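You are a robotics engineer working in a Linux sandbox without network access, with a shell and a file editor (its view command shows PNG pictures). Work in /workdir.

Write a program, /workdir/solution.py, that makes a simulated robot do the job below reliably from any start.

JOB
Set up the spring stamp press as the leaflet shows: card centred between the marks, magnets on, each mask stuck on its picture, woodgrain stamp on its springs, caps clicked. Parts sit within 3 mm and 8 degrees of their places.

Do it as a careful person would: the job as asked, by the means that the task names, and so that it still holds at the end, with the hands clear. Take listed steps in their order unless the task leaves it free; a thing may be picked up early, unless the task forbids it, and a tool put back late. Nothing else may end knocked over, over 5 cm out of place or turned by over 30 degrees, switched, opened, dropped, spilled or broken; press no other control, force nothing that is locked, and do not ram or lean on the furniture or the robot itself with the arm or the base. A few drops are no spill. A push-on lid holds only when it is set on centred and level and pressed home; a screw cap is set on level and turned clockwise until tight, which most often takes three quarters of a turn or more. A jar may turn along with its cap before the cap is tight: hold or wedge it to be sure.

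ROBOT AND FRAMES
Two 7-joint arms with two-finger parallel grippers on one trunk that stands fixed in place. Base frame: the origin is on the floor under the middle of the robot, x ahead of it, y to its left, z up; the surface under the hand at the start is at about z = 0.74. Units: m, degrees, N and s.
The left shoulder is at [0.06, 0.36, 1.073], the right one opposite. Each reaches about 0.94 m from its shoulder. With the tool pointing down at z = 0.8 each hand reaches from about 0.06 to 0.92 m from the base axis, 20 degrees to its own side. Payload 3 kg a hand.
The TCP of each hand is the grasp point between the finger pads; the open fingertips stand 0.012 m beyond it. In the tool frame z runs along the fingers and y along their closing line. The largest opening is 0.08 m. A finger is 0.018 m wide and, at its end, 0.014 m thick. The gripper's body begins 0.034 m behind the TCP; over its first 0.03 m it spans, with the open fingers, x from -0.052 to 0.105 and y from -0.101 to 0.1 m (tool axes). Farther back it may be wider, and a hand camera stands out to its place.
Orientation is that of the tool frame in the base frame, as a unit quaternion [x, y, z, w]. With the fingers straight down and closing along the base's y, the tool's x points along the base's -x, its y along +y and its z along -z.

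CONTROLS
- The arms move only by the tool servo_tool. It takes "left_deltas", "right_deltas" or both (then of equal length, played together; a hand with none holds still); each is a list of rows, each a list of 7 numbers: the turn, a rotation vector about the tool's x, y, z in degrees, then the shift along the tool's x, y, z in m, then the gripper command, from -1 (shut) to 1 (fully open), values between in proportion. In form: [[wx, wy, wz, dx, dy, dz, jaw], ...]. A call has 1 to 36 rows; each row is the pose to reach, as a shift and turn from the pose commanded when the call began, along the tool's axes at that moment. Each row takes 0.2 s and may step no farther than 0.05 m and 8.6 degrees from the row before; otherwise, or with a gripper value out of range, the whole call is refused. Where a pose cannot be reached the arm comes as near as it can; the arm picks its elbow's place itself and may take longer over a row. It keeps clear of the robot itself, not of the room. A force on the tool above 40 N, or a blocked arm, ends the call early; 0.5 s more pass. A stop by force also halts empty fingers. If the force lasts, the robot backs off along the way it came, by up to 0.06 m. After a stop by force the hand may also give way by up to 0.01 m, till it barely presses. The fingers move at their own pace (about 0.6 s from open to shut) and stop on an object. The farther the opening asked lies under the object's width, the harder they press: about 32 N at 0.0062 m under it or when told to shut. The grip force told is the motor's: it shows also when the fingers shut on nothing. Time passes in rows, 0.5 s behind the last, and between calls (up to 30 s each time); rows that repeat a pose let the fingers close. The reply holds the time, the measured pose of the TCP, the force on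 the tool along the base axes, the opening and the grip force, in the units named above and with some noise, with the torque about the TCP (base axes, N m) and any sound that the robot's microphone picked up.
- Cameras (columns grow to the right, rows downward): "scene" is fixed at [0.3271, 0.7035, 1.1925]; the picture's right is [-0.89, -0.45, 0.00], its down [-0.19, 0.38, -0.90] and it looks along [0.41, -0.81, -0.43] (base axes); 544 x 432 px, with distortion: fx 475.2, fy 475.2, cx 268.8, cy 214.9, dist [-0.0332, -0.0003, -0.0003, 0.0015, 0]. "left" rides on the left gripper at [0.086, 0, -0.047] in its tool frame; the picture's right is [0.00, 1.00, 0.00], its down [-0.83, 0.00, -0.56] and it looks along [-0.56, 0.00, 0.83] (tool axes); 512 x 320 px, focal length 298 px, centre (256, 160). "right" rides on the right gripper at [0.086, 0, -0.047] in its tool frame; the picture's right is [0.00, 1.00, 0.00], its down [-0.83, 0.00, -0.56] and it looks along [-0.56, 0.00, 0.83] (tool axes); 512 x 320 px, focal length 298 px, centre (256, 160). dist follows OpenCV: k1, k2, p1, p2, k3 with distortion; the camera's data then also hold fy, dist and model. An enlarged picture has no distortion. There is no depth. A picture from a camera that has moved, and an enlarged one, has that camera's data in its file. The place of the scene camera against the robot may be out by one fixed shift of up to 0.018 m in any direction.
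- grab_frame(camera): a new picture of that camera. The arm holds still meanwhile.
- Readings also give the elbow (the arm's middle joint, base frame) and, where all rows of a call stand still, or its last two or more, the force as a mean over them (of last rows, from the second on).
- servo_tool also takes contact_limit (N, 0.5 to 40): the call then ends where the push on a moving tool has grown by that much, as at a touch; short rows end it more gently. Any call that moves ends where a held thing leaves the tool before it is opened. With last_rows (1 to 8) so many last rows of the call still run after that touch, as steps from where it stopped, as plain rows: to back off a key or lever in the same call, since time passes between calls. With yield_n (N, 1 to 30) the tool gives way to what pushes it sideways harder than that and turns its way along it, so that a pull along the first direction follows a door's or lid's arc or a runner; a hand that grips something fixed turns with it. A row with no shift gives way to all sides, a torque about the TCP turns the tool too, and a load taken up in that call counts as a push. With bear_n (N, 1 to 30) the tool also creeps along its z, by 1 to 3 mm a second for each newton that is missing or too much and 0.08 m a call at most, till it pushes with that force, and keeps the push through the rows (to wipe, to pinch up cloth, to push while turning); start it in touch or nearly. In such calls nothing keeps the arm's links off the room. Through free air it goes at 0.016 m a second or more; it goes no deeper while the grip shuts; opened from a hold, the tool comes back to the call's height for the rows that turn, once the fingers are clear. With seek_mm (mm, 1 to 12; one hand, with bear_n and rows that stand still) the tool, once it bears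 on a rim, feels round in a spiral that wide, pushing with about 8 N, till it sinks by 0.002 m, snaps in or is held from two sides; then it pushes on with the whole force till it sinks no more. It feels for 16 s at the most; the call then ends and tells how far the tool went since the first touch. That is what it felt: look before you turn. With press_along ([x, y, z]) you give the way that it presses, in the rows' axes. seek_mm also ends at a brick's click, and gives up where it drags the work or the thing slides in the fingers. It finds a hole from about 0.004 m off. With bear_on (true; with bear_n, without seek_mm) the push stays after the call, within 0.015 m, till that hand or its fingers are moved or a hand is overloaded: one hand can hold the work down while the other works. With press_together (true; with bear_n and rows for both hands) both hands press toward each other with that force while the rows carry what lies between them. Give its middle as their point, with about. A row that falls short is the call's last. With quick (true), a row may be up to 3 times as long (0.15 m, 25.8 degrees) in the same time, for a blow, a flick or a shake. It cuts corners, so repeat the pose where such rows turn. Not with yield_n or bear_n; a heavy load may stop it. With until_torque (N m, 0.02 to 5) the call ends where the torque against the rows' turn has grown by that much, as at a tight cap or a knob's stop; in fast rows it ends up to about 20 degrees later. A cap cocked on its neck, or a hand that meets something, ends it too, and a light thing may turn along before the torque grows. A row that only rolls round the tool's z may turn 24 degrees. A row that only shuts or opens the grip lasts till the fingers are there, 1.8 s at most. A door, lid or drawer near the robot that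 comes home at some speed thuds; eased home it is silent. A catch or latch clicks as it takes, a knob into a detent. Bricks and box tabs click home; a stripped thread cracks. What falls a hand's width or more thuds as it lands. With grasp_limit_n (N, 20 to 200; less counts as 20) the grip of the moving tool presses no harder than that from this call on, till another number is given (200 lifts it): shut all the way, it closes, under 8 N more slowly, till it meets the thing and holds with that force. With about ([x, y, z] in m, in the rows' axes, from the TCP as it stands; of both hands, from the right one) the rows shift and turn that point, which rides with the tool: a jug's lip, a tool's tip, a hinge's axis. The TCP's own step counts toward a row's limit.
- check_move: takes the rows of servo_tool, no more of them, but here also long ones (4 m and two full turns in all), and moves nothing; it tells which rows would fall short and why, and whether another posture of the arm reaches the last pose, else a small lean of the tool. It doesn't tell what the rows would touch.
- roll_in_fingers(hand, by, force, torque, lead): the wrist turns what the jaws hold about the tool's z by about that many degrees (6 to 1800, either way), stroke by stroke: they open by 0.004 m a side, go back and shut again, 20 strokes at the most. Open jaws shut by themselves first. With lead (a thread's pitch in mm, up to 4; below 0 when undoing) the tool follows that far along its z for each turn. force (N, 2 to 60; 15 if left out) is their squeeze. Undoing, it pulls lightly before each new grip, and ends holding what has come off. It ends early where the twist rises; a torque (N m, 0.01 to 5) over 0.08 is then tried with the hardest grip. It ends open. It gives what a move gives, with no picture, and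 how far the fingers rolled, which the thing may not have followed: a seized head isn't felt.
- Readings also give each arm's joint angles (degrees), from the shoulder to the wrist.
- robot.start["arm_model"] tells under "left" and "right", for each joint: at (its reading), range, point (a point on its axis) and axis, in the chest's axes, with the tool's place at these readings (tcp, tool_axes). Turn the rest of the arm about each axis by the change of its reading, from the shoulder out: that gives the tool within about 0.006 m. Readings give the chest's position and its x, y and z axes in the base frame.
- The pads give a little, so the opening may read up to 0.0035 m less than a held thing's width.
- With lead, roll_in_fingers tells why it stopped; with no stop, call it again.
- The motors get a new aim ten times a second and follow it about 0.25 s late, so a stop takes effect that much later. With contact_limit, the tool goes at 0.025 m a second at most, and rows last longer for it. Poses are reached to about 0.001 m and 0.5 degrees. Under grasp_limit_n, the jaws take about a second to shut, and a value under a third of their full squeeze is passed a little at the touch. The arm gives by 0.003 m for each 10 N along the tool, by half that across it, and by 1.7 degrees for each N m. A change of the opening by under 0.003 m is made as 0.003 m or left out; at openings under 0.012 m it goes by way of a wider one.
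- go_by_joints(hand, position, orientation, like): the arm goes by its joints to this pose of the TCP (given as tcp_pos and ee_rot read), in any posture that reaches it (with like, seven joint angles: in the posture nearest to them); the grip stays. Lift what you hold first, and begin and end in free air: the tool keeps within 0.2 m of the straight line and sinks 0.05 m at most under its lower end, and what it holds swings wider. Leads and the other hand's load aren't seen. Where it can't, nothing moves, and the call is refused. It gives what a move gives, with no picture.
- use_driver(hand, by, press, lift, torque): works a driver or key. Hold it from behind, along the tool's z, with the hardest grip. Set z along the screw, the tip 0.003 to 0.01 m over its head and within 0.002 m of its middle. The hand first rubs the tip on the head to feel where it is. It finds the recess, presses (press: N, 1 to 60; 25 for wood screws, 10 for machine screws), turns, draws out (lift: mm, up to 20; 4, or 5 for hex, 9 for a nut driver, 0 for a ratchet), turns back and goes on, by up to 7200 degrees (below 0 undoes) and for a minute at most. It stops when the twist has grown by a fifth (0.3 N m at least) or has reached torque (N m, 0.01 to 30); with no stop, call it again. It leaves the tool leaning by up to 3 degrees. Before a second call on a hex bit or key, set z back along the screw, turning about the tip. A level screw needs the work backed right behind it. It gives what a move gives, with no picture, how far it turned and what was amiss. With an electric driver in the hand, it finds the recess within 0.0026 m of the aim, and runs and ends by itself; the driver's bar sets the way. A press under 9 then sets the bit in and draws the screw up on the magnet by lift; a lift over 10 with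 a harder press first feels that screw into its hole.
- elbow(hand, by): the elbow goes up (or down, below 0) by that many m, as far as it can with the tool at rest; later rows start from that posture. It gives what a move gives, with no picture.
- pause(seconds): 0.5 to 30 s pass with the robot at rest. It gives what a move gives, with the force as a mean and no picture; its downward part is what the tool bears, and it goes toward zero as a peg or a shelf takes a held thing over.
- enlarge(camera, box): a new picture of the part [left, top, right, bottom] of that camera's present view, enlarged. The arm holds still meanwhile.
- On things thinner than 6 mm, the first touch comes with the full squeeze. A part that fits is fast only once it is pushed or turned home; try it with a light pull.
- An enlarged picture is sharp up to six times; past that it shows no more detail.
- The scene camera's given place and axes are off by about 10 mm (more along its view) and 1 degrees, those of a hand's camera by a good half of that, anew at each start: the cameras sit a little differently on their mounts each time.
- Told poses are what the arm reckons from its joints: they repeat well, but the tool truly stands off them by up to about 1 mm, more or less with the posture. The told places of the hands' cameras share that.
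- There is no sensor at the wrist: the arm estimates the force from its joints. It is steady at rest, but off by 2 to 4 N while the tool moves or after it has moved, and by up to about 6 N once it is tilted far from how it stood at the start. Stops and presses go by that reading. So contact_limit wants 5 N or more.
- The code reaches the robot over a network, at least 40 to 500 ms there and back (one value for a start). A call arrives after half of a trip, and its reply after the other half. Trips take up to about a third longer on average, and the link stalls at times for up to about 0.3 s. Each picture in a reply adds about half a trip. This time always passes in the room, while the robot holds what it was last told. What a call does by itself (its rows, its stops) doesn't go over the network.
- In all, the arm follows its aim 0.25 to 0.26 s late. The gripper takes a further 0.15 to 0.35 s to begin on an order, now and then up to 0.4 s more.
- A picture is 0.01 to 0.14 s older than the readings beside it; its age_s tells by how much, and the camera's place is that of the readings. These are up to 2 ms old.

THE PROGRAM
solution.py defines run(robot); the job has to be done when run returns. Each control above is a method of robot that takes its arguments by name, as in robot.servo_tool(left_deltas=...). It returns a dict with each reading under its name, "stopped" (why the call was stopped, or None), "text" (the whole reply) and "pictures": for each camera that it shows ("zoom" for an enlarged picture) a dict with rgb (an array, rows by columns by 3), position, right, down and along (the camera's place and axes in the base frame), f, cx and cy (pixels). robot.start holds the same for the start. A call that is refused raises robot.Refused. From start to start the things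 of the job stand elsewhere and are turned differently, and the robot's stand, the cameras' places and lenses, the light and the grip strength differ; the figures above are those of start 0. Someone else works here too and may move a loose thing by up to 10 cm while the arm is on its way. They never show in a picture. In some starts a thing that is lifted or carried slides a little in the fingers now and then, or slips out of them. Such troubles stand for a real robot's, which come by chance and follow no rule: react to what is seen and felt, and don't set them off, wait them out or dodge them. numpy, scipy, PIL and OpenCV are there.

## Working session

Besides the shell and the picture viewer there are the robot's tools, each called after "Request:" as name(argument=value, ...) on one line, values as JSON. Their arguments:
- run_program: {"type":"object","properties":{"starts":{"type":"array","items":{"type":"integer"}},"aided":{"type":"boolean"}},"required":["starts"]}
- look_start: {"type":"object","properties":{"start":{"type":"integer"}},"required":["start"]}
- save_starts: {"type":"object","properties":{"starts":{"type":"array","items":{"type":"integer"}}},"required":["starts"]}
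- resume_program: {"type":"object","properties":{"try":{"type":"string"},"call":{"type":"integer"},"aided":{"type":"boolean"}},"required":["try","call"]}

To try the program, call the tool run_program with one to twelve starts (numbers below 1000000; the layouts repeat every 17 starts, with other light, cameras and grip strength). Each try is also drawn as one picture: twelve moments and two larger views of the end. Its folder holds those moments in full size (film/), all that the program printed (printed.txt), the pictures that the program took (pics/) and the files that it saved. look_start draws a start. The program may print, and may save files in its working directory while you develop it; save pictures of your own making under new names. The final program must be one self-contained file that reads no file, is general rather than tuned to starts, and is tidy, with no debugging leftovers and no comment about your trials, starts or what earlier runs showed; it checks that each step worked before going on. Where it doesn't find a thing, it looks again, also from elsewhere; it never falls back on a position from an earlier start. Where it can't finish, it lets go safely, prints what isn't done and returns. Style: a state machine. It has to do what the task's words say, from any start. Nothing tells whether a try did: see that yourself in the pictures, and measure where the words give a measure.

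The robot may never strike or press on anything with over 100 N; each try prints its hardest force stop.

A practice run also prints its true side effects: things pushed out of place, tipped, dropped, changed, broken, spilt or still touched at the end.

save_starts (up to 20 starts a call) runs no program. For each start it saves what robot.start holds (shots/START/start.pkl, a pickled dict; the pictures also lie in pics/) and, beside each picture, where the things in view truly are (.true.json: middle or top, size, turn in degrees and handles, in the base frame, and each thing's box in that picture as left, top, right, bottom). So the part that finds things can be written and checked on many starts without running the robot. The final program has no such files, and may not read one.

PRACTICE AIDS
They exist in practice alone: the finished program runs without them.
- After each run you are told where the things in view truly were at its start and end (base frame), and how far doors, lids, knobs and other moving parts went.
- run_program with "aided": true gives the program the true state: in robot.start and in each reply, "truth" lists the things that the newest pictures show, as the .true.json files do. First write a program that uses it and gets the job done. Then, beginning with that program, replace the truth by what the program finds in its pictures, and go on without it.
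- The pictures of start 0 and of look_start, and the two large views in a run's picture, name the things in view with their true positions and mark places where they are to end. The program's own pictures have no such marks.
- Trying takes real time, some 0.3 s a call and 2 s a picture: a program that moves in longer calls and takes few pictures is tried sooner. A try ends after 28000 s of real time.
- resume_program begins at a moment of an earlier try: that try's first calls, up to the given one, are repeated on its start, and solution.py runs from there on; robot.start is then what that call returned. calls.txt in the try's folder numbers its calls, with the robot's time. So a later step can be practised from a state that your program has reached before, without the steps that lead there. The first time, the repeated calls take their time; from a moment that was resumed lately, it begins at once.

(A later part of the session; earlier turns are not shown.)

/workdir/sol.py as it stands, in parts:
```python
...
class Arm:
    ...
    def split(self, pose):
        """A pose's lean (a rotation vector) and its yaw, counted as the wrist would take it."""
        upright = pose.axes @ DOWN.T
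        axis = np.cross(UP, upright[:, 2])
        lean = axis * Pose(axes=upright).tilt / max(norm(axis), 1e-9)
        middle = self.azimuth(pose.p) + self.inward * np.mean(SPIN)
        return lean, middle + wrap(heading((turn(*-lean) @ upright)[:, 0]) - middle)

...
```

```bash
cd /workdir && cat src/80_job.py; cat x/log.py
```

```text
# ---------------------------------------------------------------- the state machine

class Job:
    """Each state is a method that does its work and returns the next state, or None at the end."""

    ATTEMPTS = 6

    def __init__(self, robot):
        self.robot, self.bench = robot, Bench()
        self.arms = {side: Arm(robot, side, self.bench) for side in ("left", "right")}
        self.steps, self.audits = leaflet(), 3
        self.arm = self.seating = None
        self.card_step = self.steps[0]
        self.attempts = self.slides = self.rightings = self.pulled = 0
        self.state = self.calibrate

    @property
    def step(self):
        return self.steps[0]

    def wanted(self, arm):
        """The things that this arm has still to put in place."""
        return list(dict.fromkeys(step.thing for step in self.steps if step.side == arm.side))

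    def run(self):
        while self.state:
            try:
                self.state = self.state()
            except (Trouble, self.robot.Refused) as trouble:
                print(f"{self.step.name}: {trouble}")
                self.state = self.recover

    # -- getting to know the table

    def spots(self, arm):
        """Points spread over the table, beginning on the arm's own side."""
        return [self.bench.spot(x, -y * arm.inward)
                for y in (0.22, 0.0, 0.42, -0.2) for x in (0, 0.14, -0.18)]

    def first_sight(self, arm):
        for spot in sorted(self.spots(arm), key=lambda spot: apart(spot, self.bench.middle)):
            view = arm.look(spot, 0.38, tilts=(0, 10, 20))
            pose = view and find_bare_press(view, level(spot + UP * PLATEN_HEIGHT), 0.3,
                                            range(0, 360, 4))
            if pose:
                return view, pose
        raise Trouble("the press is nowhere to be seen")

    def sightings(self, arm):
        """The press as one hand's camera sees it from many sides."""
        found = [self.first_sight(arm)]
        press = level(found[0][1].p, found[0][1].yaw)
        facing = turn(z=arm.azimuth(press.p))
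        for yaw, tilt, roll in ((-70, 0, 0), (0, 0, -25), (0, -20, 0), (0, 15, 0), (0, 0, 25),
                                (80, 0, 0)):
            axes = hand_axes(yaw * arm.inward, tilt, roll)
            pose, _ = arm.best([(arm.aimed(press.p, 0.25, facing @ turn(y=-lean) @ axes), lean)
                                for lean in range(0, 21, 5)], self.bench.obstacles(), 0, (0,))
            if pose:
                arm.travel(pose)
                view = arm.snap()
                found.append((view, find_bare_press(view, press, 0.15, (-2, 0, 2))))
        return [(view, pose) for view, pose in found if pose]

    def survey(self, arm):
        """Looks over the arm's side of the table for the kit and for what stands in the way."""
        bench, axes, views = self.bench, hand_axes(0, 12), []
        eye = bench.press.p + (-0.2, -0.17 * arm.inward, 0.32) - axes @ arm.camera.p
        for shift in ((0, 0, 0), (0, -0.06 * arm.inward, 0), (-0.045, 0, 0)):
            arm.travel(Pose(eye + shift, axes))
            views.append(arm.snap())
        bench.clutter = np.r_[bench.clutter, standing_points(views, bench.table)]
        bench.put_press(bench.press)
        bench.note(views[0], self.wanted(arm))

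    def feel_platen(self, arm):
        """The platen's height, felt with the tips of the shut fingers."""
        press = self.bench.press
        tool, _ = arm.best([(press * level(mm(x, y, 0)) * Grip(0, yaw, 0).pose, 0)
                            for x in (-35, 0, 35) for y in (0, -50) for yaw in range(0, 360, 45)],
                           self.bench.obstacles(), 0)
        if tool is None:
            return None
        arm.travel(tool.shifted(UP * 60 * MM))
        self.bench.confirm_press(arm.snap())
        arm.go(tool.shifted(UP * 12 * MM))
        short = arm.feel(tool.shifted(-UP * 8 * MM))
        height = arm.pose.p[2] - FINGERTIP
        arm.rise(60 * MM)
        return height if 2 * MM < short < 14 * MM else None

    def calibrate(self):
        for arm in self.arms.values():
            arm.jaw = 0
            arm.go(arm.home)
        for side in ("right", "left"):
            if self.arms[side].platen is None:
                arm = self.take_up(side)
                sightings = self.sightings(arm)
                arm.mount, press, agreeing = calibrated(sightings)
                if agreeing < max(5, len(sightings) - 1):
                    arm.mount = Pose()
                    raise Trouble("the pictures of the press do not agree")
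                self.bench.put_press(press)
                if side == "right":
                    self.bench.middle = press.p
                self.survey(arm)
                arm.mount, press, _ = calibrated(sightings, self.feel_platen(arm))
                arm.platen = press.p[2]
                self.bench.put_press(press)
        return self.draw_nearer

    def draw_nearer(self):
        """Where the far end of the press is at the end of the arms' reach, pulls it in a little."""
        arm, bench = self.arm, self.bench
        beyond = max(apart(bench.press(mm(0, 100, 0)), self.arms["right"].shoulder),
                     apart(bench.press(mm(20, 50, 0)), self.arms["left"].shoulder)) - 0.82
        pull = min(1.2 * beyond, 42 * MM - self.pulled)
        points = bench.press.local(bench.obstacles())
        ahead = points[(abs(points[:, 0]) < 88 * MM) & (points[:, 1] < -119 * MM), 1]
        pull = min(pull, -128 * MM - ahead.max(initial=-1))
        tool, _ = arm.best([(bench.press * level(mm(0, -100, 0)) * Grip(12, yaw, 10).pose, 0)
                            for yaw in range(0, 360, 30)], bench.obstacles(), 26 * MM)
        if pull > 10 * MM and tool:
            self.pulled += pull
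            arm.jaw = 26 * MM
            arm.travel(tool.shifted(UP * 55 * MM))
            if arm.ease(tool):
                arm.set_jaw(0, grasp_limit_n=20)
                arm.feel(tool.shifted(bench.press.axes @ (0, -pull, 0)), limit=20, step=3 * MM)
                bench.put_press(bench.press.shifted((arm.pose.p - tool.p) * (1, 1, 0)))
            arm.let_go(26 * MM)
            self.locate_press()
        return self.find

    def take_up(self, side):
        """Makes that arm the working one, with the other one out of its way."""
        if self.arm and self.arm.side != side:
            self.arm.travel(self.arm.home)
        self.arm = self.arms[side]
        return self.arm

    def locate_press(self):
        """Looks at the press, which is loose, and gives the view in which it was found."""
        arm, bench = self.arm, self.bench
        last = level((*bench.press.p[:2], arm.platen), bench.press.yaw)
        for distance, yaw in ((0.24, 0), (0.3, 45), (0.38, 0), (0.38, -45)):
            view = arm.look(last.p, distance, yaws=(yaw, yaw + 30))
            for anew in (False, True) if view else ():
                guess = guess_press(view, last, 0.25, range(-40, 41, 4)) if anew else last
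                pose, share = fit([view], covered_press_model, guess, "xyZ", (6, 3, 1.5))
                if share > 0.6:
                    bench.put_press(pose)
                    if apart(pose.p, last.p) < 20 * MM:
                        return view
                    last = pose
                    break
        raise Trouble("the press is not where it was")

    # -- one step of the leaflet

    def begin(self):
        self.attempts = self.slides = self.rightings = 0
        if self.step.thing is BAR and self.audits:
            return self.audit
        if self.step.side != self.arm.side:
            self.take_up(self.step.side)
            self.locate_press()
        return self.find

    def audit(self):
        """Looks all the parts on the press over once more, before the bar covers them."""
        bench = self.bench
        for step in reversed(list(bench.seated)):
            error = step.inspect(self.arm)
            if error is None or not step.is_right(error, 1.3):
                del bench.seated[step]
                bench.expect(step.thing, step.target(bench))
                self.steps.insert(0, step)
        self.audits = 0 if self.step.thing is BAR else self.audits - 1
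        return self.begin

    def examine(self, guess):
        """Looks closely at what may be the step's thing, and tells whether it is."""
        bench, step, thing = self.bench, self.step, self.step.thing
        view = self.arm.zoom(guess(thing.middle), thing.span)
        pose, share = thing.settle(view, guess)
        if share < thing.sure or bench.is_seated(thing, pose.p):
            return False
        if not -8 * MM < pose(thing.middle)[2] - bench.table < 75 * MM:
            return False
        step.found, step.view = pose, view
        bench.forget(guess.p)
        bench.expect(thing, pose)
        return True

    def find(self):
        """Looks for the step's thing where it was last seen, and then all over the table."""
        arm, bench, thing = self.arm, self.bench, self.step.thing
        spots, tried = [pose.p for pose in bench.seen.get(thing, [])[:3]] + self.spots(arm), []
        yaw = (0, 45, -45)[self.attempts // 2 % 3]
        while spots and len(tried) < 20:
            tried.append(spots.pop(0))
            view = arm.look(tried[-1], 0.23 + thing.span / 3, yaws=(yaw, yaw - 30, yaw + 30, 60))
            if view is None:
                continue
            bench.note(view, self.wanted(arm))
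            hunches = [pose for pose in thing.hunches(view, bench.table + 4 * MM)
                       if not bench.screened(view, pose.p) and not bench.is_seated(thing, pose.p)]
            for guess in bench.seen[thing][:5] + hunches[:3]:
                if thing.is_shown(view, guess):
                    if self.examine(guess):
                        return self.stand_up if is_fallen(self.step.found) else self.pick
                elif apart(tried + spots[:3], guess.p).min() > 30 * MM:
                    spots.insert(0, guess.p)
        raise Trouble("it is nowhere to be seen")

    def stand_up(self):
        """Looks at a fallen part from its end, and brings it one move nearer to standing."""
        arm, found = self.arm, self.step.found
        self.rightings += 1
        if self.rightings > 8:
            raise Trouble("it will not stand up")
        along = arm.inward * (heading(found.axes[:, 2]) - arm.azimuth(found.p))
        if arm.visit(found.p, 0.2, yaws=(along, along + 180), tilts=(5, 15)):
            self.examine(found)
        if not is_fallen(self.step.found):
            return self.pick
        move = Righting(self.step)
        move.pick(arm)
        move.seat(arm, move.carry(arm))
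        return self.find

    def pick(self):
        self.step.pick(self.arm)
        return self.carry

    def carry(self):
        self.seating = self.step.carry(self.arm)
        return self.seat

    def seat(self):
        self.step.seat(self.arm, self.seating)
        return self.check_card

    def check_card(self):
        """Sees where the press and the card are now, and whether the card needs centring."""
        bench, laying = self.bench, self.step is self.card_step
        card, share = CARD.verify(self.locate_press(), self.card_step.target(bench))
        if share > 0.55 and apart(card.p, bench.press.p) < 35 * MM:
            bench.card = bench.press.inverse() * card
        elif laying:
            bench.card = None
        if self.arm.load:
            return self.carry
        error, slack = self.card_step.inspect(self.arm), 1 + self.slides / 5 if laying else 2.7
        if error and self.slides < 5 and all(step.thing is not BAR for step in bench.seated):
            if norm(error.p) > slack * 0.8 * MM or abs(error.yaw) > slack * 0.7:
                return self.centre
        return self.check

    def centre(self):
        self.slides += 1
        self.bench.seen[CARD] = []
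        self.card_step.centre(self.arm)
        return self.check_card

    def check(self):
        step, bench = self.step, self.bench
        error = step.inspect(self.arm)
        if error is None:
            if step.grip or step is self.card_step:
                bench.expect(step.thing, step.target(bench))
            return self.retry(self.find)
        if not step.is_right(error):
            return self.retry(self.pick)
        if step is not self.card_step:
            bench.seated[step] = bench.press.inverse() * step.target(bench)
        bench.forget(step.target(bench).p)
        self.steps.pop(0)
        if step.thing not in self.wanted(self.arm):
            bench.seen.pop(step.thing, None)
        return self.begin if self.steps else self.finish

    # -- when something has gone wrong

    def retry(self, state):
        self.attempts += 1
        return state if self.attempts < self.ATTEMPTS else self.finish

    def recover(self):
        self.attempts += 1
        if self.attempts >= self.ATTEMPTS:
            return self.finish
        if self.arms["left"].platen is None:
            return self.calibrate
        self.arm.refresh()
        self.arm.rise(30 * MM)
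        if not self.arm.is_loaded():
            self.arm.lose_load()
        elif self.attempts % 2 == 0 and self.step.source:
            self.step.put_back(self.arm)
        return self.check_card

    def finish(self):
        with contextlib.suppress(Trouble, self.robot.Refused):
            if self.arm.is_loaded():
                self.step.put_back(self.arm)
        for arm in self.arms.values():
            with contextlib.suppress(Trouble, self.robot.Refused):
                arm.travel(arm.home)
        if self.steps:
            print("Not done:", ", ".join(step.name for step in self.steps))
        return None


def run(robot):
    Job(robot).run()
import os
SAVE=True
def _tap(cls,name,fn):
    old=getattr(cls,name)
    def new(s,*a,**k):
        r=old(s,*a,**k); fn(s,r,*a); return r
    new.__name__=name; setattr(cls,name,new)
TN={'magnet':'knob magnet','spring':'coil','cap':'post cap','card':'card panel','stamp bar':'stamp bar'}
def tru(robot,thing,near):
    T=[t for t in robot.last if TN.get(thing.name,thing.name) in t['name']]
    if not T: return '?'
    t=min(T,key=lambda t:norm(np.array(t['centre'])-near.p)); c=near(mm(0,0,{'magnet':10,'spring':16,'cap':9,'card':-.5,'stamp bar':15.5}.get(thing.name,8)))
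    return 'err(%.1f %.1f %.1f y%.1f t%.0f/%.0f)'%(*(c-t['centre'])*1e3,0 if isinstance(thing,Round) else wrap(near.yaw-t['yaw']),near.tilt,t.get('tilt',0))
def final(robot):
    T=lambda n:[level(t['centre'],t['yaw']) for t in robot.T(n)]
    if not T('stamp press') or not T('card panel'): return ''
    P,C=T('stamp press')[0],T('card panel')[0]; e=P.inverse()*C; o='card %.1f/%.0f'%(apart(e.p,(0,0,0))*1e3,e.yaw)
    for m in MASKS:
        for q in T(m.name): e=C.inverse()*q; o+=' %.1f/%.0f'%(apart(e.p,m.place)*1e3,e.yaw) if apart(e.p,m.place)<.1 else ''
    return o+' mag '+' '.join('%.1f'%(1e3*min(apart(C.local(q.p),mm(42*k,-55*k,0)) for k in (1,-1))) for q in T('magnet'))
def run(robot):
    robot=Rec(robot); out=open('log.txt','w'); os.makedirs('st',exist_ok=True)
    THINGS={t.name:t for t in (CARD,BAR,MAGNET,SPRING,CAP,*MASKS)}
    class P(pickle.Pickler):
        def persistent_id(s,o):
            if o is robot: return ('robot',)
            if isinstance(o,type) and globals().get(o.__name__) is o: return ('class',o.__name__)
            if isinstance(o,(Card,Bar,Round,Mask)): return ('thing',o.name)
    class U(pickle.Unpickler):
        def persistent_load(s,i): return robot if i[0]=='robot' else globals()[i[1]] if i[0]=='class' else THINGS[i[1]]
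    RES=globals().get('RESUME')
    if RES:
        import glob; d,robot.start,robot.n,name=U(open(glob.glob('/workdir/runs/%s*/st/%d_*'%RES)[0],'rb')).load()
        J=Job(robot); J.__dict__.update(d)
        fresh={s.name:s for s in leaflet()}
        for s in J.steps: s.__dict__.update({k:v for k,v in fresh[s.name].__dict__.items() if k not in s.__dict__ or k=='grips'})
        for side,a in J.arms.items(): a.__dict__.update({k:v for k,v in Arm(robot,side,J.bench).__dict__.items() if k not in a.__dict__})
        J.bench.__dict__.update({k:v for k,v in Bench().__dict__.items() if k not in J.bench.__dict__})
    else: J=Job(robot); name='calibrate'
    def save(n):
        if n in('stand_up','begin','find','centre','pick','carry','seat','check_card'):
            with open('st/%d_%s'%(robot.n,n),'wb') as f: P(f).dump(({k:v for k,v in J.__dict__.items() if k!='state'},robot.start,robot.n,n))
    def say(*a): print('%4.0f #%d'%(max(x.reading['clock'] for x in J.arms.values()),robot.n),*a,file=out,flush=True)
    def wrapstate(n):
        old=getattr(Job,n)
        def new(s):
            robot.tag=n+':'+(s.steps[0].name if s.steps else ''); st=s.steps[0] if s.steps else None
            if SAVE: save(n)
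            try: r=old(s)
            except Exception as e: say('!!',robot.tag,repr(e)[:200]); raise
            if n=='stand_up': say('STAND',fmt(st.found),st.found.axes[:,2].round(2),robot.now(TN[st.thing.name])[:150],'->',r.__name__)
            if n=='audit': say('AUDIT',[x.name for x in s.steps[:-3]])
            if n=='find': say(robot.tag,fmt(st.found),tru(robot,st.thing,st.found))
            if n=='pick': say('  pick',fmt(st.found),tru(robot,st.thing,st.found),'op',s.arm.read('opening'),'hand yaw %.0f tilt %.0f'%(wrap(s.arm.split(s.arm.pose)[1]),np.degrees(np.arcsin(s.arm.pose.axes[2,0]))*-1),'layover' if getattr(st,'layover',None) else '')
            if n=='carry' and st.grip: say('  held',fmt(st.grip.pose*s.arm.load[1]),tru(robot,st.thing,s.arm.pose*s.arm.load[1]),'op',s.arm.read('opening'),CONF[0])
            if n=='carry' and not st.grip: say('  held',CONF[0])
            if n=='check_card': CONF[1]='card %s press %s'%(fmt(s.bench.card),fmt(s.bench.press))
            if n=='check_card' and r.__name__!='check': say('  '+CONF[1],'->',r.__name__)
            if n=='check': e=CONF[2]; say('  check',fmt(e),e and tru(robot,st.thing,st.target(s.bench)*e),CONF[1],'->',r.__name__)
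            if n in('calibrate','draw_nearer'): say(n,fmt(s.bench.press),robot.now('stamp press'),[round(a.platen*1e3,1) for a in s.arms.values()])
            return r
        new.__name__=n; setattr(Job,n,new)
    for n in 'stand_up audit calibrate draw_nearer begin find pick carry seat check_card check centre recover finish'.split(): wrapstate(n)
    def felt(a,r,goal,*k):
        if robot.tag.startswith('seat') or r>.0015: say('    feel short %.1f'%(r*1e3),a.reading.get('heard',''),a.read('ft_force'))
    _tap(Arm,'feel',felt)
    def played(a,r,*k):
        if r and 'changed by as much' not in r: say('    STOP',r[:200])
        elif a.reading.get('heard') and not robot.tag.endswith('cap'): say('    HEARD',a.reading['heard'])
    _tap(Arm,'play',played)
    oldc=Bench.confirm_press
    def conf(b,v):
        p=b.press; q,sh=fit([v],b.press_model,p,"xyZ",(4,2,1.5),.7,damping=1); CONF[0]='conf %s %.2f'%(fmt(p.inverse()*q),sh)
        if sh<.6: say('    '+CONF[0])
        oldc(b,v)
    Bench.confirm_press=conf; CONF=['','',None]
    for c in (Step,CardStep): _tap(c,'inspect',lambda s,r,*a:CONF.__setitem__(2,r))
    oldview=Arm.view
    def view(a,p):
        v=oldview(a,p)
        if robot.log and robot.log[-1]['pic'] is p: robot.log[-1].update(mount=(a.mount.p,a.mount.axes),tool=(a.pose.p,a.pose.axes),fingers=v.fingers,press=J.bench.press and (J.bench.press.p,J.bench.press.axes),load=a.load and (a.load[1].p,a.load[1].axes))
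        return v
    Arm.view=view
    J.state=getattr(J,name)
    try: globals().get('experiment',lambda J,r,s:J.run())(J,robot,say)
    except TooSlow: say('GUARD')
    except Exception:
        import traceback; say('CRASH',traceback.format_exc()[-900:])
    finally:
        say('END real %.0f'%(time.time()-T0),[s.name for s in J.steps],final(robot)); pickle.dump(dict(log=robot.log,clutter=J.bench.clutter),open('data.pkl','wb'))
```

```bash
cd /workdir && for s in 13 11; do echo == $s; sed -n '/beech/,$p' runs/044_start$s/log.txt | cut -c1-200; done; echo == 4;  sed -n '/small acorn/,/find:far spring/p' runs/044_start4/log.txt | cut -c1-200; grep -A8 "find:near spring" runs/044_start4/log.txt | cut -c1-200 | head -14; echo == 10; sed -n '/birch/,$p' runs/044_start10/log.txt | cut -c1-200
```

```text
== 13
 433 #209 find:beech mask (845.1 239.1 747.6 | -70.2 t0.0) err(-2.9 3.1 -0.4 y0.8 t0/0)
 447 #215   pick (848.2 239.2 743.5 | -70.2 t0.0) err(0.2 1.2 -33.5 y0.8 t0/0) op 0.0115 hand yaw 20 tilt 10 
 451 #217   held (-0.5 -0.7 1.6 | 0.1 t0.4) err(1.2 1.9 -2.6 y1.0 t0/0) op 0.0115 conf (1.0 -1.6 0.0 | -0.1 t0.0) 0.85
 458 #219     feel short 1.6  [-0.2, 0.2, 2.6]
 490 #235   check (0.1 -4.0 0.0 | 0.3 t0.0) err(-1.1 3.3 0.2 y1.5 t0/0) card (-0.8 0.8 1.0 | 0.4 t0.0) press (717.4 21.9 755.6 | -81.2 t0.0) -> pick
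 502 #241   pick (705.9 -9.4 754.1 | -80.8 t0.0) err(0.9 1.6 -30.9 y1.2 t0/0) op 0.0113 hand yaw 9 tilt -0 
 504 #243   held (-0.6 -0.4 -1.6 | 0.5 t0.2) err(0.6 2.3 -2.2 y1.5 t0/0) op 0.0113 conf (1.2 -1.8 0.0 | -0.2 t0.0) 0.85
 512 #246     feel short 1.5  [-1.1, -0.3, 4.2]
 544 #262   check (0.6 -2.4 0.0 | -0.2 t0.0) err(-0.7 3.5 0.2 y1.0 t0/0) card (-0.7 0.9 1.0 | 0.4 t0.0) press (717.0 21.5 755.6 | -81.2 t0.0) -> pick
 556 #268   pick (707.3 -10.0 754.3 | -81.0 t0.0) err(0.3 2.0 -32.7 y1.0 t0/0) op 0.0115 hand yaw 9 tilt -0 
 558 #270   held (-0.8 0.7 1.0 | -0.0 t0.4) err(0.2 2.0 -2.4 y1.2 t0/0) op 0.0115 conf (0.6 -1.4 0.0 | -0.2 t0.0) 0.87
 565 #272     feel short 1.7  [-2.3, 2.3, 3.9]
 596 #288   check (0.6 -2.5 0.0 | 0.3 t0.0) err(-1.2 2.5 0.2 y1.6 t0/0) card (-0.5 0.9 1.0 | 0.4 t0.0) press (717.4 21.8 755.6 | -81.1 t0.0) -> pick
 601 #289 GUARD
 601 #289 END real 2757 ['beech mask', 'birch mask', 'maple mask', 'small acorn mask', 'large acorn mask', 'far spring', 'near spring', 'stamp bar', 'far cap', 'near cap'] card 1.0/-0 1.2/-0 mag 1.0 1
== 11
 234 #134 find:beech mask (820.1 139.3 747.6 | -76.6 t0.0) err(1.1 0.3 -0.4 y0.4 t0/0)
 234 #134 !! pick:beech mask Trouble('no grip on it is within reach and clear of its surroundings')
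 242 #140   check None None card (-0.2 0.8 1.0 | 0.7 t0.0) press (686.1 -54.6 755.6 | -88.7 t0.0) -> find
 246 #144 find:beech mask (820.0 139.3 747.6 | -76.5 t0.0) err(1.0 0.3 -0.4 y0.5 t0/0)
 246 #144 !! pick:beech mask Trouble('no grip on it is within reach and clear of its surroundings')
 254 #150   check None None card (-0.2 0.8 1.0 | 0.7 t0.0) press (686.1 -54.8 755.6 | -88.7 t0.0) -> find
 258 #154 find:beech mask (820.0 139.2 747.6 | -76.6 t0.0) err(1.0 0.2 -0.4 y0.4 t0/0)
 258 #154 !! pick:beech mask Trouble('no grip on it is within reach and clear of its surroundings')
 267 #160   check None None card (-0.2 0.8 1.0 | 0.7 t0.0) press (686.1 -54.9 755.6 | -88.7 t0.0) -> finish
 273 #162 END real 350 ['beech mask', 'birch mask', 'maple mask', 'small acorn mask', 'large acorn mask', 'far spring', 'near spring', 'stamp bar', 'far cap', 'near cap'] card 1.0/1 mag 2.0 1.2
== 4
 415 #249 find:small acorn mask (671.4 109.8 748.1 | 97.2 t0.0) err(0.4 -0.2 1.1 y0.2 t0/0)
 425 #255   pick (671.8 109.6 747.2 | 96.4 t0.0) err(0.8 0.6 -30.8 y-0.6 t0/0) op 0.0115 hand yaw 6 tilt 0 
 432 #258   held (-0.2 -0.1 -3.5 | -0.0 t0.1) err(-0.2 0.0 0.7 y-0.7 t0/0) op 0.0115 conf (-0.9 0.1 0.0 | -0.1 t0.0) 1.00
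 437 #260     feel short 3.3  [-0.4, 0.2, 0.4]
 466 #276   check (-0.3 0.4 0.0 | -0.8 t0.0) err(-0.7 0.2 0.7 y-1.3 t0/0) card (0.7 0.4 1.0 | 0.2 t0.0) press (611.2 -74.2 756.1 | -85.8 t0.0) -> begin
 477 #286 find:large acorn mask (667.4 195.0 748.1 | 79.4 t0.0) err(-0.6 -0.0 1.1 y0.4 t0/0)
 489 #292   pick (667.9 194.9 747.5 | 80.1 t0.0) err(0.9 0.9 -30.5 y0.1 t0/0) op 0.0007 hand yaw 80 tilt 20 
 496 #295   held (-3.1 -0.3 7.4 | 0.4 t0.1) err(0.4 2.5 10.7 y0.1 t0/1) op 0.0003 conf (-0.3 -0.3 0.0 | -0.0 t0.0) 0.93
 500 #297     feel short 13.8  [1.3, 0.0, 1.1]
 500 #297 !! seat:large acorn mask Trouble('the large acorn mask met something above its place')
 506 #301   card (0.7 0.4 1.0 | 0.3 t0.0) press (611.2 -74.3 756.1 | -85.8 t0.0) -> carry
 506 #301 !! carry:large acorn mask Trouble('the hand cannot bring the large acorn mask to its place')
 517 #306     feel short 14.0  [-0.6, 1.0, 0.6]
 526 #312   check None None card (0.7 0.4 1.0 | 0.2 t0.0) press (611.2 -74.3 756.1 | -85.8 t0.0) -> find
 533 #318 find:large acorn mask (668.1 196.7 748.1 | 80.7 t0.0) err(-0.9 -0.3 1.1 y0.7 t0/0)
 546 #324   pick (668.4 196.6 747.9 | 81.1 t0.0) err(0.4 -0.4 -29.1 y0.1 t0/0) op 0.0007 hand yaw 81 tilt 20 
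 553 #327   held (-0.7 -0.3 0.7 | 0.5 t0.4) err(0.3 0.7 -0.2 y1.0 t0/1) op 0.0007 conf (-0.3 0.1 0.0 | -0.0 t0.0) 0.95
 559 #329     feel short 3.8  [0.7, 0.3, 5.6]
 586 #345   check (0.2 0.7 0.0 | 4.1 t0.0) err(-0.7 0.5 0.7 y4.7 t0/0) card (0.9 0.5 1.0 | 0.3 t0.0) press (611.2 -74.3 756.1 | -85.8 t0.0) -> begin
 596 #351 find:far spring (759.2 -388.3 746.5 | 0.0 t0.0) err(0.2 -0.3 -1.5 y0.0 t0/0)
 630 #372 find:near spring (748.0 -337.8 724.7 | 0.0 t0.0) err(10.0 0.2 -23.3 y0.0 t0/0)
 639 #376     feel short 6.6  [-1.3, 1.4, 0.5]
 640 #377     feel short 6.6  [-1.1, 0.9, 0.1]
 640 #377 !! pick:near spring Trouble('the fingers met something on their way to the near spring')
 647 #383   check None None card (1.0 0.6 1.0 | 0.2 t0.0) press (610.7 -73.9 755.5 | -85.9 t0.0) -> find
 667 #399 find:near spring (738.4 -337.7 746.4 | 0.0 t0.0) err(0.4 0.3 -1.6 y0.0 t0/0)
 679 #405   pick (738.2 -337.9 747.0 | 0.0 t0.0) err(0.2 0.1 -31.0 y0.0 t0/0) op 0.0136 hand yaw 0 tilt 15 
 684 #407   held (-0.4 -0.3 -0.3 | -0.1 t0.1) err(0.3 0.2 -1.1 y0.0 t0/0) op 0.0136 conf (0.7 -1.1 0.0 | 0.1 t0.0) 0.91
 691 #410     feel short 1.5  [2.1, 3.1, 1.5]
 698 #416   check (0.0 0.0 0.0 | -0.0 t0.0) err(0.1 -0.1 -0.5 y0.0 t0/0) card (0.9 0.6 1.0 | 0.2 t0.0) press (610.9 -74.0 755.5 | -85.9 t0.0) -> begin
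 717 #434 AUDIT []
 720 #437 find:stamp bar (546.6 -239.3 761.2 | 91.1 t0.3) err(-1.3 -0.4 0.7 y-179.9 t0/0)
 731 #443   pick (546.7 -239.5 760.0 | 91.1 t0.3) err(-1.3 0.6 -30.5 y-179.9 t0/0) op 0.029 hand yaw 16 tilt -0 
 734 #445   held (1.0 -0.3 -0.4 | 0.1 t0.1) err(-0.8 -0.4 -0.6 y0.1 t0/0) op 0.029 conf (0.6 -0.3 0.0 | -0.0 t0.0) 0.91
== 10
 322 #195 find:birch mask (844.6 319.7 747.7 | -144.7 t0.0) err(-1.4 1.7 0.7 y0.3 t0/0)
 336 #202   pick (845.2 319.4 746.6 | -144.8 t0.0) err(-2.8 0.4 -32.4 y20.2 t0/2) op 0.0008 hand yaw -165 tilt -0 
 340 #204   held (0.2 0.4 -0.5 | -0.0 t0.3) err(0.1 -0.9 -1.5 y0.3 t0/2) op 0.0008 conf (-0.5 0.4 0.0 | 0.1 t0.0) 0.87
 345 #206     feel short 2.3  [0.5, 1.4, 4.4]
 372 #222   check (-2.4 1.6 0.0 | 0.6 t0.0) err(0.4 1.5 0.3 y0.9 t0/0) card (1.1 0.7 1.0 | 0.3 t0.0) press (664.8 40.1 755.7 | -89.0 t0.0) -> pick
 382 #228   pick (671.1 70.3 755.4 | -88.4 t0.0) err(1.1 0.3 -31.6 y0.6 t0/0) op 0.0116 hand yaw 2 tilt 0 
 383 #230   held (0.1 -0.0 -0.2 | -0.1 t0.0) err(0.6 0.6 -1.2 y0.1 t0/0) op 0.0116 conf (-0.3 -0.6 0.0 | 0.1 t0.0) 0.81
 389 #232     feel short 2.1  [1.0, 1.3, 4.9]
 415 #248   check (0.2 -0.5 0.0 | 0.5 t0.0) err(0.6 1.2 0.3 y0.7 t0/0) card (0.9 1.0 1.0 | 0.3 t0.0) press (664.7 40.1 755.7 | -89.0 t0.0) -> begin
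 418 #251 find:maple mask (824.7 209.0 747.7 | -109.0 t0.0) err(-0.3 2.0 -0.3 y-0.0 t0/0)
 427 #257   pick (825.5 208.7 746.3 | -109.0 t0.0) err(0.5 1.7 -31.7 y0.0 t0/0) op 0.0116 hand yaw -19 tilt 5 
 431 #259   held (-0.6 0.4 -0.1 | 0.1 t0.2) err(0.7 2.1 -1.4 y0.3 t0/0) op 0.0116 conf (0.0 -0.6 0.0 | -0.4 t0.0) 0.77
 436 #261     feel short 2.8  [-0.2, 2.3, 5.8]
 462 #277   check (0.2 -0.4 0.0 | -0.5 t0.0) err(-0.1 2.3 0.3 y-0.3 t0/0) card (1.3 1.5 1.0 | 0.2 t0.0) press (664.5 40.0 755.7 | -89.0 t0.0) -> begin
 466 #280 find:small acorn mask (768.6 224.1 747.7 | -78.8 t0.0) err(-0.4 1.1 -0.3 y0.2 t0/0)
 476 #286   pick (769.3 224.0 746.2 | -78.0 t0.0) err(0.3 1.0 -31.8 y0.0 t0/0) op 0.0008 hand yaw -78 tilt 5 
 479 #288   held (0.5 0.0 -0.1 | 0.2 t0.2) err(0.3 1.3 -1.8 y0.3 t0/0) op 0.0008 conf (-1.0 0.6 0.0 | 0.0 t0.0) 0.88
 485 #291     feel short 2.0  [0.4, 2.2, 4.7]
 511 #305   card (1.7 1.8 1.0 | 0.2 t0.0) press (664.8 40.3 755.7 | -89.1 t0.0) -> centre
 519 #310     feel short 5.7  [0.8, 1.5, 0.1]
 530 #318   check (-1.3 0.1 0.0 | 4.5 t0.0) err(-0.0 1.5 0.3 y4.6 t0/0) card (-0.3 0.0 1.0 | 0.1 t0.0) press (664.6 39.9 755.7 | -89.0 t0.0) -> begin
 533 #321 find:large acorn mask (769.8 284.4 747.7 | -103.3 t0.0) err(-0.2 1.4 -0.3 y0.7 t0/0)
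 545 #327   pick (770.2 284.3 746.7 | -103.2 t0.0) err(0.2 1.3 -31.3 y-0.2 t0/0) op 0.0006 hand yaw -103 tilt -15 
 545 #327 !! carry:large acorn mask Trouble('the hand cannot bring the large acorn mask to its place')
 551 #331   card (-0.2 0.0 1.0 | 0.0 t0.0) press (664.7 40.0 755.7 | -89.0 t0.0) -> carry
 551 #331 !! carry:large acorn mask Trouble('the hand cannot bring the large acorn mask to its place')
 552 #332 GUARD
 552 #332 END real 2711 ['large acorn mask', 'far spring', 'near spring', 'stamp bar', 'far cap', 'near cap'] card 0.0/-0 0.9/-1 0.5/-0 0.8/-1 1.0/-0 33.1/61 mag 0.3 2.0
```

```bash
cd /workdir && cat x/dev.py | head -30; head -3 runs/044_start1/times.txt; cat ratio.py; cat src/50_calibration.py; grep -h "calibrate" runs/044_*/log.txt | cut -c1-200
```

```text
import pickle,time
T0=time.time(); GUARD=900
class TooSlow(BaseException): pass
np.set_printoptions(precision=4,suppress=True,linewidth=200)
def fmt(p): return 'None' if p is None else '(%.1f %.1f %.1f | %.1f t%.1f)'%(*(p.p*1e3),p.yaw,p.tilt)
class Rec:
    def __init__(s,robot): s.r=robot; s.start=robot.start; s.Refused=robot.Refused; s.log=[]; s.tag=''; s.truth={}; s.last=[]; s.n=0; s.clock=robot.start['clock']; s.note(robot.start)
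    def note(s,r):
        if r.get('truth'): s.last=r['truth']
        for name in {t['name'] for t in r.get('truth') or []}:
            new=[t for t in r['truth'] if t['name']==name]
            if len(new)>=len(s.truth.get(name,[])): s.truth[name]=new
    def T(s,n): return [t for k,v in s.truth.items() if n in k for t in v]
    def now(s,n): return ' '.join('(%.1f %.1f %.1f y%.1f t%.0f)'%(*np.array(t['centre'])*1e3,t['yaw'],t.get('tilt',0)) for t in s.last if n in t['name'])
    def __getattr__(s,n):
        def f(**k):
            if time.time()-T0>GUARD: raise TooSlow()
            s.n+=1; t=time.time(); r=getattr(s.r,n)(**k); s.note(r); s.real=time.time()-t; s.took=r.get('clock',s.clock)-s.clock; s.clock=r.get('clock',s.clock); s.reply=r
            with open('times.txt','a') as o: o.write('%d %s %s %.1f +%.1f real %.1f\n'%(s.n,s.tag,n,s.clock,s.took,s.real))
            if 'right_elbow' in r:
                with open('joints.txt','a') as o: o.write('%d %s | %s %s | %s %s\n'%(s.n,s.tag,r['left_elbow'],r['left_joint angles'],r['right_elbow'],r['right_joint angles']))
            for p in (r.get('pictures') or {}).values(): s.log.append(dict(tag=s.tag,side=k.get('camera'),pic=p,truth=r.get('truth')))
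            return r
        return f
def rep(a,t):
    r=a.reading; print(t,r['clock'],np.array(a.read('tcp_pos'))*1e3,'F',a.read('ft_force'),'op',a.read('opening'),a.read('grip_force'),(r['stopped'] or '')[:70],r.get('heard',''))
1 calibrate:card servo_tool 2.0 +2.0 real 1.2
2 calibrate:card servo_tool 4.2 +2.2 real 2.1
3 calibrate:card servo_tool 7.1 +2.9 real 2.3
import itertools,sys,glob
for d in sorted(glob.glob('runs/%s_*'%sys.argv[1])):
    L=[l.rsplit(None,5) for l in open(d+'/times.txt')]
    R=[(l[0].split(None,1)[1],float(l[3]),float(l[5])) for l in L if l[1]=='servo_tool']; o=''
    for k,g in itertools.groupby(R,lambda r:r[0]):
        g=list(g)
        if k.startswith('check_card') and not k.endswith(('card','magnet')): o+=' %s:%.0f'%(k.split(':')[1][:5].replace(' ',''),sum(x[2] for x in g)/max(sum(x[1] for x in g),.1))
    print(d[9:],o)
# ---------------------------------------------------------------- calibration and survey

def calibrated(sightings, platen=None):
    """A camera's mount, the press's pose and how many of the (view, pose found in it) pairs agree.

    `platen` is the height at which the fingers felt the platen, if they have.
    """
    for view, _ in sightings:
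        view.pose = view.told
    groups = [traced([view], bare_press_model, pose, 2) for view, pose in sightings]
    traces = sum(groups, [])
    first = level(sightings[0][1].p, sightings[0][1].yaw)

    def unpack(v):
        return Pose().nudged(v[:6]), first.nudged([*v[6:9], 0, 0, v[9]])

    def residuals(v):
        mount, press = unpack(v)
        for view, _ in sightings:
            view.pose = view.told * mount
        felt = np.full(30, 0 if platen is None else 0.3 * (press.p[2] - platen) / MM)
        return np.r_[misses(traces, press), felt, v[:3] / 15, v[3:6] / 0.6]

    rough = least_squares(residuals, np.zeros(10), loss="soft_l1").x
    result = least_squares(residuals, rough, loss="cauchy", f_scale=0.5)
    mount, press = unpack(result.x)
    return mount, press, sum(np.median(abs(misses(group, press))) < 0.9 for group in groups)


def standing_points(views, table):
    """Points of whatever stands well above the table, by stereo from shifted views."""
    first = views[0]
    pixels = np.dstack(np.meshgrid(*map(np.arange, first.size))).astype(float)
    heights = first.pose.p[2] - 1 / np.linspace(1 / (first.pose.p[2] - table),
                                                1 / (first.pose.p[2] - table - 0.17), 64)
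    textures = []
    for view in views:
        image = np.log(cv2.GaussianBlur(view.rgb, (0, 0), 0.8) + 0.08)
        textures.append(image - cv2.GaussianBlur(image, (0, 0), 4))
    costs = []
    for z in heights:
        points = first.at_height(pixels, z)
        unlike = [abs(sample(texture, view.pixels(points)) - textures[0]).sum(2)
                  for view, texture in zip(views[1:], textures[1:])]
        costs.append(cv2.blur(sum(unlike), (7, 7)))
    costs = np.array(costs)
    best = costs.argmin(0)
    rivals = np.where(abs(np.arange(len(heights))[:, None, None] - best) > 4, costs, np.inf)
    sure = (costs.min(0) + 0.01 < 0.65 * rivals.min(0)) & (heights[best] > table + 30 * MM)
    labels = np.where(sure, best, -50).astype(np.int16)
    cv2.filterSpeckles(labels, -50, 60, 1)
    chosen = (labels >= 0) & (first.rays(pixels)[..., 2] < 0)
    points = first.at_height(pixels[chosen], heights[best[chosen], None])
    return grounded(np.unique(np.round(points / (6 * MM)), axis=0) * 6 * MM, table)


def grounded(points, table):
    """Leaves out the small clusters of points that float in the air: they are false matches."""
    tree = cKDTree(points)
    _, labels = connected_components(tree.sparse_distance_matrix(tree, 19 * MM))
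    footed = np.isin(labels, labels[points[:, 2] < table + 65 * MM])
    return points[footed | (np.bincount(labels)[labels] > 60)]
  97 #53 calibrate (606.4 -7.8 755.9 | -89.0 t0.0) (607.0 -8.0 773.0 y-89.0 t0) [np.float64(755.9), np.float64(755.7)]
  94 #53 calibrate (665.1 40.1 755.7 | -89.0 t0.0) (665.0 39.0 773.0 y-89.0 t0) [np.float64(755.7), np.float64(755.7)]
  98 #53 calibrate (686.3 -54.9 755.6 | -88.8 t0.0) (685.0 -55.0 773.0 y-89.0 t0) [np.float64(755.6), np.float64(754.9)]
 121 #53 calibrate (755.4 23.9 755.6 | -82.3 t0.0) (757.0 22.0 773.0 y-83.0 t0) [np.float64(755.6), np.float64(755.4)]
 100 #53 calibrate (611.3 -74.3 756.1 | -85.8 t0.0) (611.0 -74.0 773.0 y-86.0 t0) [np.float64(756.1), np.float64(755.5)]
 102 #53 calibrate (565.2 -63.9 755.9 | -84.1 t0.0) (566.0 -64.0 773.0 y-84.0 t0) [np.float64(755.9), np.float64(754.7)]
  96 #53 calibrate (753.4 24.4 755.7 | -90.5 t0.0) (753.0 24.0 773.0 y-91.0 t0) [np.float64(755.7), np.float64(755.5)]
```

```bash
cd /workdir && for s in 1 10 8 4 6 13; do echo -n "s$s: "; python3 - <<EOF
import itertools
L=[l.rsplit(None,5) for l in open('runs/044_start$s/times.txt')]
R=[(l[0].split(None,1)[1],float(l[3]),float(l[5])) for l in L if l[1]=='servo_tool']
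for k,g in itertools.groupby(R,lambda r:r[0]):
    g=list(g)
    if k.startswith('seat') and 'mask' in k: print('\n   ',k[5:10],' '.join('%.0f'%(x[2]/x[1]) for x in g),end='')
print()
EOF
done; cat src/30_seeing.py
```

```text
s1: 
    beech 2 2 3 2 3 1 1 2 1 1 1 1 1 2
    birch 2 1 2 2 20 30 28 13 18 9 1 1 1 1 2
    maple 1 2 2 17 23 25 10 1 2 1 1 1 1 1
    small 2 2 2 2 1 1 8 15 18 21 36 31 27 22
    large 26 28 24 24 45 60 67 48 36 52 24 18 20 23 22
s10: 
    beech 2 2 3 2 1 2 7 11 12 10 2 1 1 2
    birch 1 2 2 14 29 28 14 12 1 1 1 1 1 1
    birch 1 1 2 17 27 26 17 11 1 1 1 1 1 1
    maple 2 1 2 2 20 32 12 2 1 2 1 1 1 1
    small 1 2 2 2 21 38 39 11 14 14 13 12 19 22 26
s8: 
    beech 1 2 2 2 3 13 26 9 1 1 1 1 1 1 2
    birch 2 2 2 2 23 27 25 17 9 1 1 1 1 1 1
    maple 2 2 3 21 31 22 8 1 1 1 1 1 1 1
    small 2 2 2 24 30 38 22 18 15 12 17 23 20 17
    large 23 26 27
s4: 
    beech 2 2 2 16 22 20 12 7 1 1 1 1 1 1
    birch 1 2 2 2 18 27 22 16 17 8 1 1 1 1 1
    maple 2 2 2 2 18 30 30 8 1 1 1 1 1 1 1
    small 1 1 2 20 33 33 16 23 25 12 6 0 1 1
    large 1 1
    large 1 1 1 1 1 1 1 4 14 8 1 1 1 1
s6: 
    beech 2 2 3 13 19 20 11 8 9 2 1 1 1 1
    birch 2 2 2 2 14 25 23 8 7 11 1 1 1 1 1
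    maple 1 1 2 17 23 25 10 1 2 2 2 2 1 1
    small 1 1 2 15 30 31 21 18 19 22 8 1 1 1
    large 1 1 1 2 11 26 20 6 1 1 1 1 1 1 1
s13: 
    beech 1 2 2 2 2 1 1 1 1 1 1 1 1 1
    beech 1 2 2 2 22 30 32 33 26 37 43 28 24 20 23
    beech 1 2 2 17 32 33 31 30 33 32 32 30 32 20
# ---------------------------------------------------------------- pictures

def ramp(value, low, high):
    return np.clip((value - low) / (high - low), 0, 1)


def filtered(image, operation, size):
    return cv2.morphologyEx(image, operation, np.ones((size, size), np.uint8))


def low(r, g, b):
    return np.minimum(np.minimum(r, g), b)


def high(r, g, b):
    return np.maximum(np.maximum(r, g), b)


def grey(*rgb):
    return ramp((low(*rgb) + 0.05) / (high(*rgb) + 0.05), 0.67, 0.85)


def steel(*rgb):
    rough = filtered(np.log(low(*rgb) + 0.1), cv2.MORPH_GRADIENT, 3)
    return grey(*rgb) * ramp(rough, 0.05, 0.3)


FEATURES = {
    "white": low,
    "steel": steel,
    "black": lambda r, g, b: grey(r, g, b) * ramp(-high(r, g, b), -0.47, -0.37),
    "dark": lambda r, g, b: -np.log(high(r, g, b) + 0.05),
    "paper": lambda r, g, b: 2 * low(r, g, b) - high(r, g, b),
    "pale": lambda r, g, b: (np.minimum(r, b) + 0.02) / (high(r, g, b) + 0.02),
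    "lines": lambda r, g, b: ramp(filtered(np.minimum(r, b), cv2.MORPH_TOPHAT, 7), 0.02, 0.2),
    "gold": lambda r, g, b: np.minimum(r, 1.3 * g) - b,
    "ochre": lambda r, g, b: (np.minimum(r, 1.3 * g) - b) / (r + 0.1),
    "yellow": lambda r, g, b: ramp((np.minimum(r, 1.3 * g) - b) / (r + 0.1), 0.4, 0.55),
    "red": lambda r, g, b: (r - g - abs(g - b)) / (r + 0.15),
    "scarlet": lambda r, g, b: ramp((r - g - abs(g - b)) / (r + 0.15), 0.2, 0.45),
    "blue": lambda r, g, b: b - 0.75 * r,
    "azure": lambda r, g, b: ramp((b - r) / (b + 0.05), 0.12, 0.22),
    "sky": lambda r, g, b: ramp(np.minimum(b - r, 3 * (b - g)), 0.06, 0.14) * ramp(g, 0.3, 0.44),
}


def sample(image, pixels):
    grid = pixels.reshape(len(pixels), -1, 2).astype(np.float32)
    values = cv2.remap(image, grid[..., 0], grid[..., 1], cv2.INTER_LINEAR)
    return values.reshape(pixels.shape[:-1] + image.shape[2:])


class View:
    """A picture of a hand camera, with the camera's place corrected by its mount."""

    def __init__(self, picture, mount, tool=Pose(), fingers=()):
        self.tool, self.fingers = tool, fingers
        axes = np.c_[picture["right"], picture["down"], picture["along"]]
        self.told = Pose(picture["position"], Rotation.from_matrix(axes).as_matrix())
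        self.pose = self.told * mount
        self.f = picture["f"]
        self.centre = np.array([picture["cx"], picture["cy"]]) - 0.5
        self.rgb = np.asarray(picture["rgb"], np.float32) / 255
        self.size = np.array(self.rgb.shape[1::-1])
        self.features = {"colour": self.rgb}

    def feature(self, name):
        if name not in self.features:
            self.features[name] = FEATURES[name](*cv2.split(self.rgb))
        return self.features[name]

    def blobs(self, name, point, narrowest):
        """Makes a feature solid and drops what is narrower (mm) at that point; names the result."""
        size = max(3, round(narrowest * MM * self.scale(point))) | 1
        if (name, size) not in self.features:
            image = (self.feature(name) > 0.5).astype(np.float32)
            image = filtered(image, cv2.MORPH_CLOSE, size // 3 | 1)
            self.features[name, size] = filtered(image, cv2.MORPH_OPEN, size)
        return name, size

    def pixels(self, points):
        seen = self.pose.local(points)
        return seen[..., :2] / np.maximum(seen[..., 2:], MM) * self.f + self.centre

    def inside(self, pixels, margin=0):
        return ((pixels >= margin) & (pixels <= self.size - 1 - margin)).all(-1)

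    def shows(self, points):
        """Which points lie within the picture and not behind the fingers."""
        shown = self.inside(self.pixels(points), 3)
        eye = self.tool.local(self.pose.p)
        rays = self.tool.local(points) - eye + 1e-9
        for corners in self.fingers:
            first, last = np.sort([(corner - eye) / rays for corner in corners], axis=0)
            shown &= first.max(-1) > np.minimum(last.min(-1), 1)
        return shown

    def rays(self, pixels):
        flat = (np.asarray(pixels, float) - self.centre) / self.f
        return np.concatenate([flat, np.ones_like(flat[..., :1])], -1) @ self.pose.axes.T

    def at_height(self, pixels, z):
        rays = self.rays(pixels)
        return self.pose.p + rays * (z - self.pose.p[2]) / rays[..., 2:]

    def scale(self, point):
        """Pixels to the metre at that point."""
        return self.f / np.maximum(self.pose.local(point)[..., 2], 10 * MM)

    def plan(self, feature, frame, grid):
        """A feature as it would look from above, on a grid of points of that frame."""
        return sample(self.feature(feature), self.pixels(frame(grid)))


def square(half, step):
    """A grid of points round the origin: x grows with the column and y with the row."""
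    ticks = np.arange(-round(half / step), round(half / step) + 1) * step
    x, y = np.meshgrid(ticks, ticks)
    return np.dstack([x, y, np.zeros_like(x)])


def drawn(chains, half, step, filled=True):
    """Outlines drawn on the grid that square() gives."""
    middle = round(half / step)
    canvas = np.zeros((2 * middle + 1,) * 2, np.uint8)
    for chain in chains:
        corners = [np.round((chain[:, :2] / step + middle) * 16).astype(np.int32)]
        if filled:
            cv2.fillPoly(canvas, corners, 255, cv2.LINE_8, 4)
        else:
            cv2.polylines(canvas, corners, False, 255, 1, cv2.LINE_AA, 4)
    return canvas.astype(np.float32) / 255


def contrast(shape, around):
    """A filter that answers with a shape's mean value less that of the band around it."""
    band = ndimage.maximum_filter(shape, 2 * around + 1) * (1 - shape)
    return shape / shape.sum() - band / band.sum()


def spinning(kernel):
    """A function that gives the kernel turned to any yaw."""
    middle = (len(kernel) // 2,) * 2
    return lambda yaw: cv2.warpAffine(kernel, cv2.getRotationMatrix2D(middle, -float(yaw), 1),
                                      kernel.shape)


def patches(view, feature, z, narrowest):
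    """The middle and the area (square mm) of each patch of a feature, taken to lie at height z."""
    image = view.feature(view.blobs(feature, view.at_height(view.centre, z), narrowest))
    _, _, stats, middles = cv2.connectedComponentsWithStats(image.astype(np.uint8))
    points = view.at_height(middles[1:], z)
    return zip(points, stats[1:, cv2.CC_STAT_AREA] / (view.scale(points) * MM) ** 2)


def scan(view, frame, half, step, yaws, **filters):
    """For each yaw, the pose near a frame in which the filters answer most; the best come first.

    Each filter is named after a feature and is a function that gives the kernel for a yaw.
    """
    grid = square(half, step)
    plans = {name: view.plan(name, frame, grid) for name in filters}
    found = []
    for yaw in yaws:
        answer = sum(cv2.filter2D(plans[name], -1, filters[name](yaw)) for name in filters)
        peak = np.unravel_index(answer.argmax(), answer.shape)
        found.append((frame * level(grid[peak], yaw), answer[peak]))
    return ranked(found, -np.inf)


def score(finding):
    return finding[1]


def ranked(found, least):
    """Of (pose, score) pairs, the poses that score more than `least`, the best first."""
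    return [pose for pose, worth in sorted(found, key=score, reverse=True) if worth > least]


def silhouette(view, pose, solid, length):
    """The outline of a convex solid in a view, as pieces in the solid's own frame."""
    hull = cv2.convexHull(view.pixels(pose(solid)).astype(np.float32), returnPoints=False).ravel()
    return pieces(solid[np.r_[hull, hull[0]]], length)


class Trace:
    """Where a view shows pieces of a thing's outline, sought to both sides of their places.

    An "edge" has more of the feature inside than outside, a "line" is a thin stripe of it
    and a "change" is a step of either sign.
    """

    def __init__(self, view, pose, reach, outline, feature, kind="edge", least=0.06):
        outline = outline[view.shows(pose(outline)).all(1)]
        self.view, self.sought = view, len(outline)
        self.points, self.normals, self.found = np.zeros((0, 3)), np.zeros((0, 2)), np.zeros((0, 2))
        self.scale = view.scale(pose(outline.mean((0, 1))) if len(outline) else pose.p)
        if not len(outline):
            return
        ends = view.pixels(pose(outline))
        along = ends[:, 1] - ends[:, 0]
        normals = along[:, ::-1] * (1, -1) / (norm(along, axis=1, keepdims=True) + 1e-9)
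        width = 2 * max(0.9, self.scale * (0.4 if kind == "line" else 0.15) * MM)
        span, pad = int(2 * max(reach * self.scale, 2)), int(3 * width)
        offsets = np.arange(-span - pad, span + pad + 1) / 2
        feet = ends[:, :1] + along[:, None] * np.linspace(0.1, 0.9, 5)[:, None]
        grid = feet[:, :, None] + normals[:, None, None] * offsets[:, None]
        profile = sample(view.feature(feature), np.clip(grid, 0, view.size - 1)).mean(1)
        order = 2 if kind == "line" else 1
        answer = -ndimage.gaussian_filter1d(profile, width, 1, order) * 2.5 * width ** order
        if kind == "change":
            answer = norm(answer.reshape(len(ends), len(offsets), -1), axis=2)
        answer, offsets = answer[:, pad:-pad], offsets[pad:-pad]
        k = (answer * (1 - 0.5 * (2 * offsets / span) ** 2))[:, 1:-1].argmax(1) + 1
        rows = np.arange(len(k))
        for _ in range(3):
            k = np.clip(k + np.sign(answer[rows, k + 1] - answer[rows, k - 1]).astype(int)
                        * (np.maximum(answer[rows, k + 1], answer[rows, k - 1]) > answer[rows, k]),
                        1, len(offsets) - 2)
        before, peak, after = (answer[rows, k + side] for side in (-1, 0, 1))
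        keep = (peak > least) & (peak >= np.maximum(before, after))
        shift = offsets[k] + (after - before) / (4 * (2 * peak - before - after) + 1e-9)
        self.points, self.normals = outline.mean(1)[keep], normals[keep]
        self.found = (ends.mean(1) + normals * shift[:, None])[keep]

    def misses(self, pose):
        """How far (mm) the outline in that pose lies from what was found."""
        off = self.view.pixels(pose(self.points)) - self.found
        return (off * self.normals).sum(1) / self.scale / MM


def misses(traces, pose):
    return np.concatenate([[], *(trace.misses(pose) for trace in traces)])


def traced(views, model, pose, reach):
    return [Trace(view, pose, reach * MM, *part) for view in views for part in model(view, pose)]


def share_near(traces, pose, within):
    near = sum((abs(t.misses(pose)) < max(within, 0.7 / t.scale / MM)).sum() for t in traces)
    return near / max(sum(trace.sought for trace in traces), 8)


def support(view, model, pose, within=0.7):
    """The share of a model's edges that a view shows within so many mm of their places."""
    return share_near(traced([view], model, pose, 2 * within), pose, within)


def fit(views, model, pose, free, reaches, within=0.5, damping=0.02):
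    """Refines a pose by a model's edges; also tells what share of them bear the result out.

    `free` names what may change: x, y, z for shifts and X, Y, Z for turns, in the thing's axes.
    """
    chosen = np.eye(6)[["xyzXYZ".index(name) for name in free]]
    for reach in reaches:
        traces = traced(views, model, pose, reach)
        if len(misses(traces, pose)) < 2 * len(free):
            return pose, 0.0
        step = least_squares(lambda v: np.r_[misses(traces, pose.nudged(v @ chosen)), damping * v],
                             np.zeros(len(free)), loss="cauchy", f_scale=max(0.3, reach / 4),
                             xtol=1e-3, max_nfev=25).x
        pose = pose.nudged(step @ chosen)
    return pose, share_near(traces, pose, within)
```

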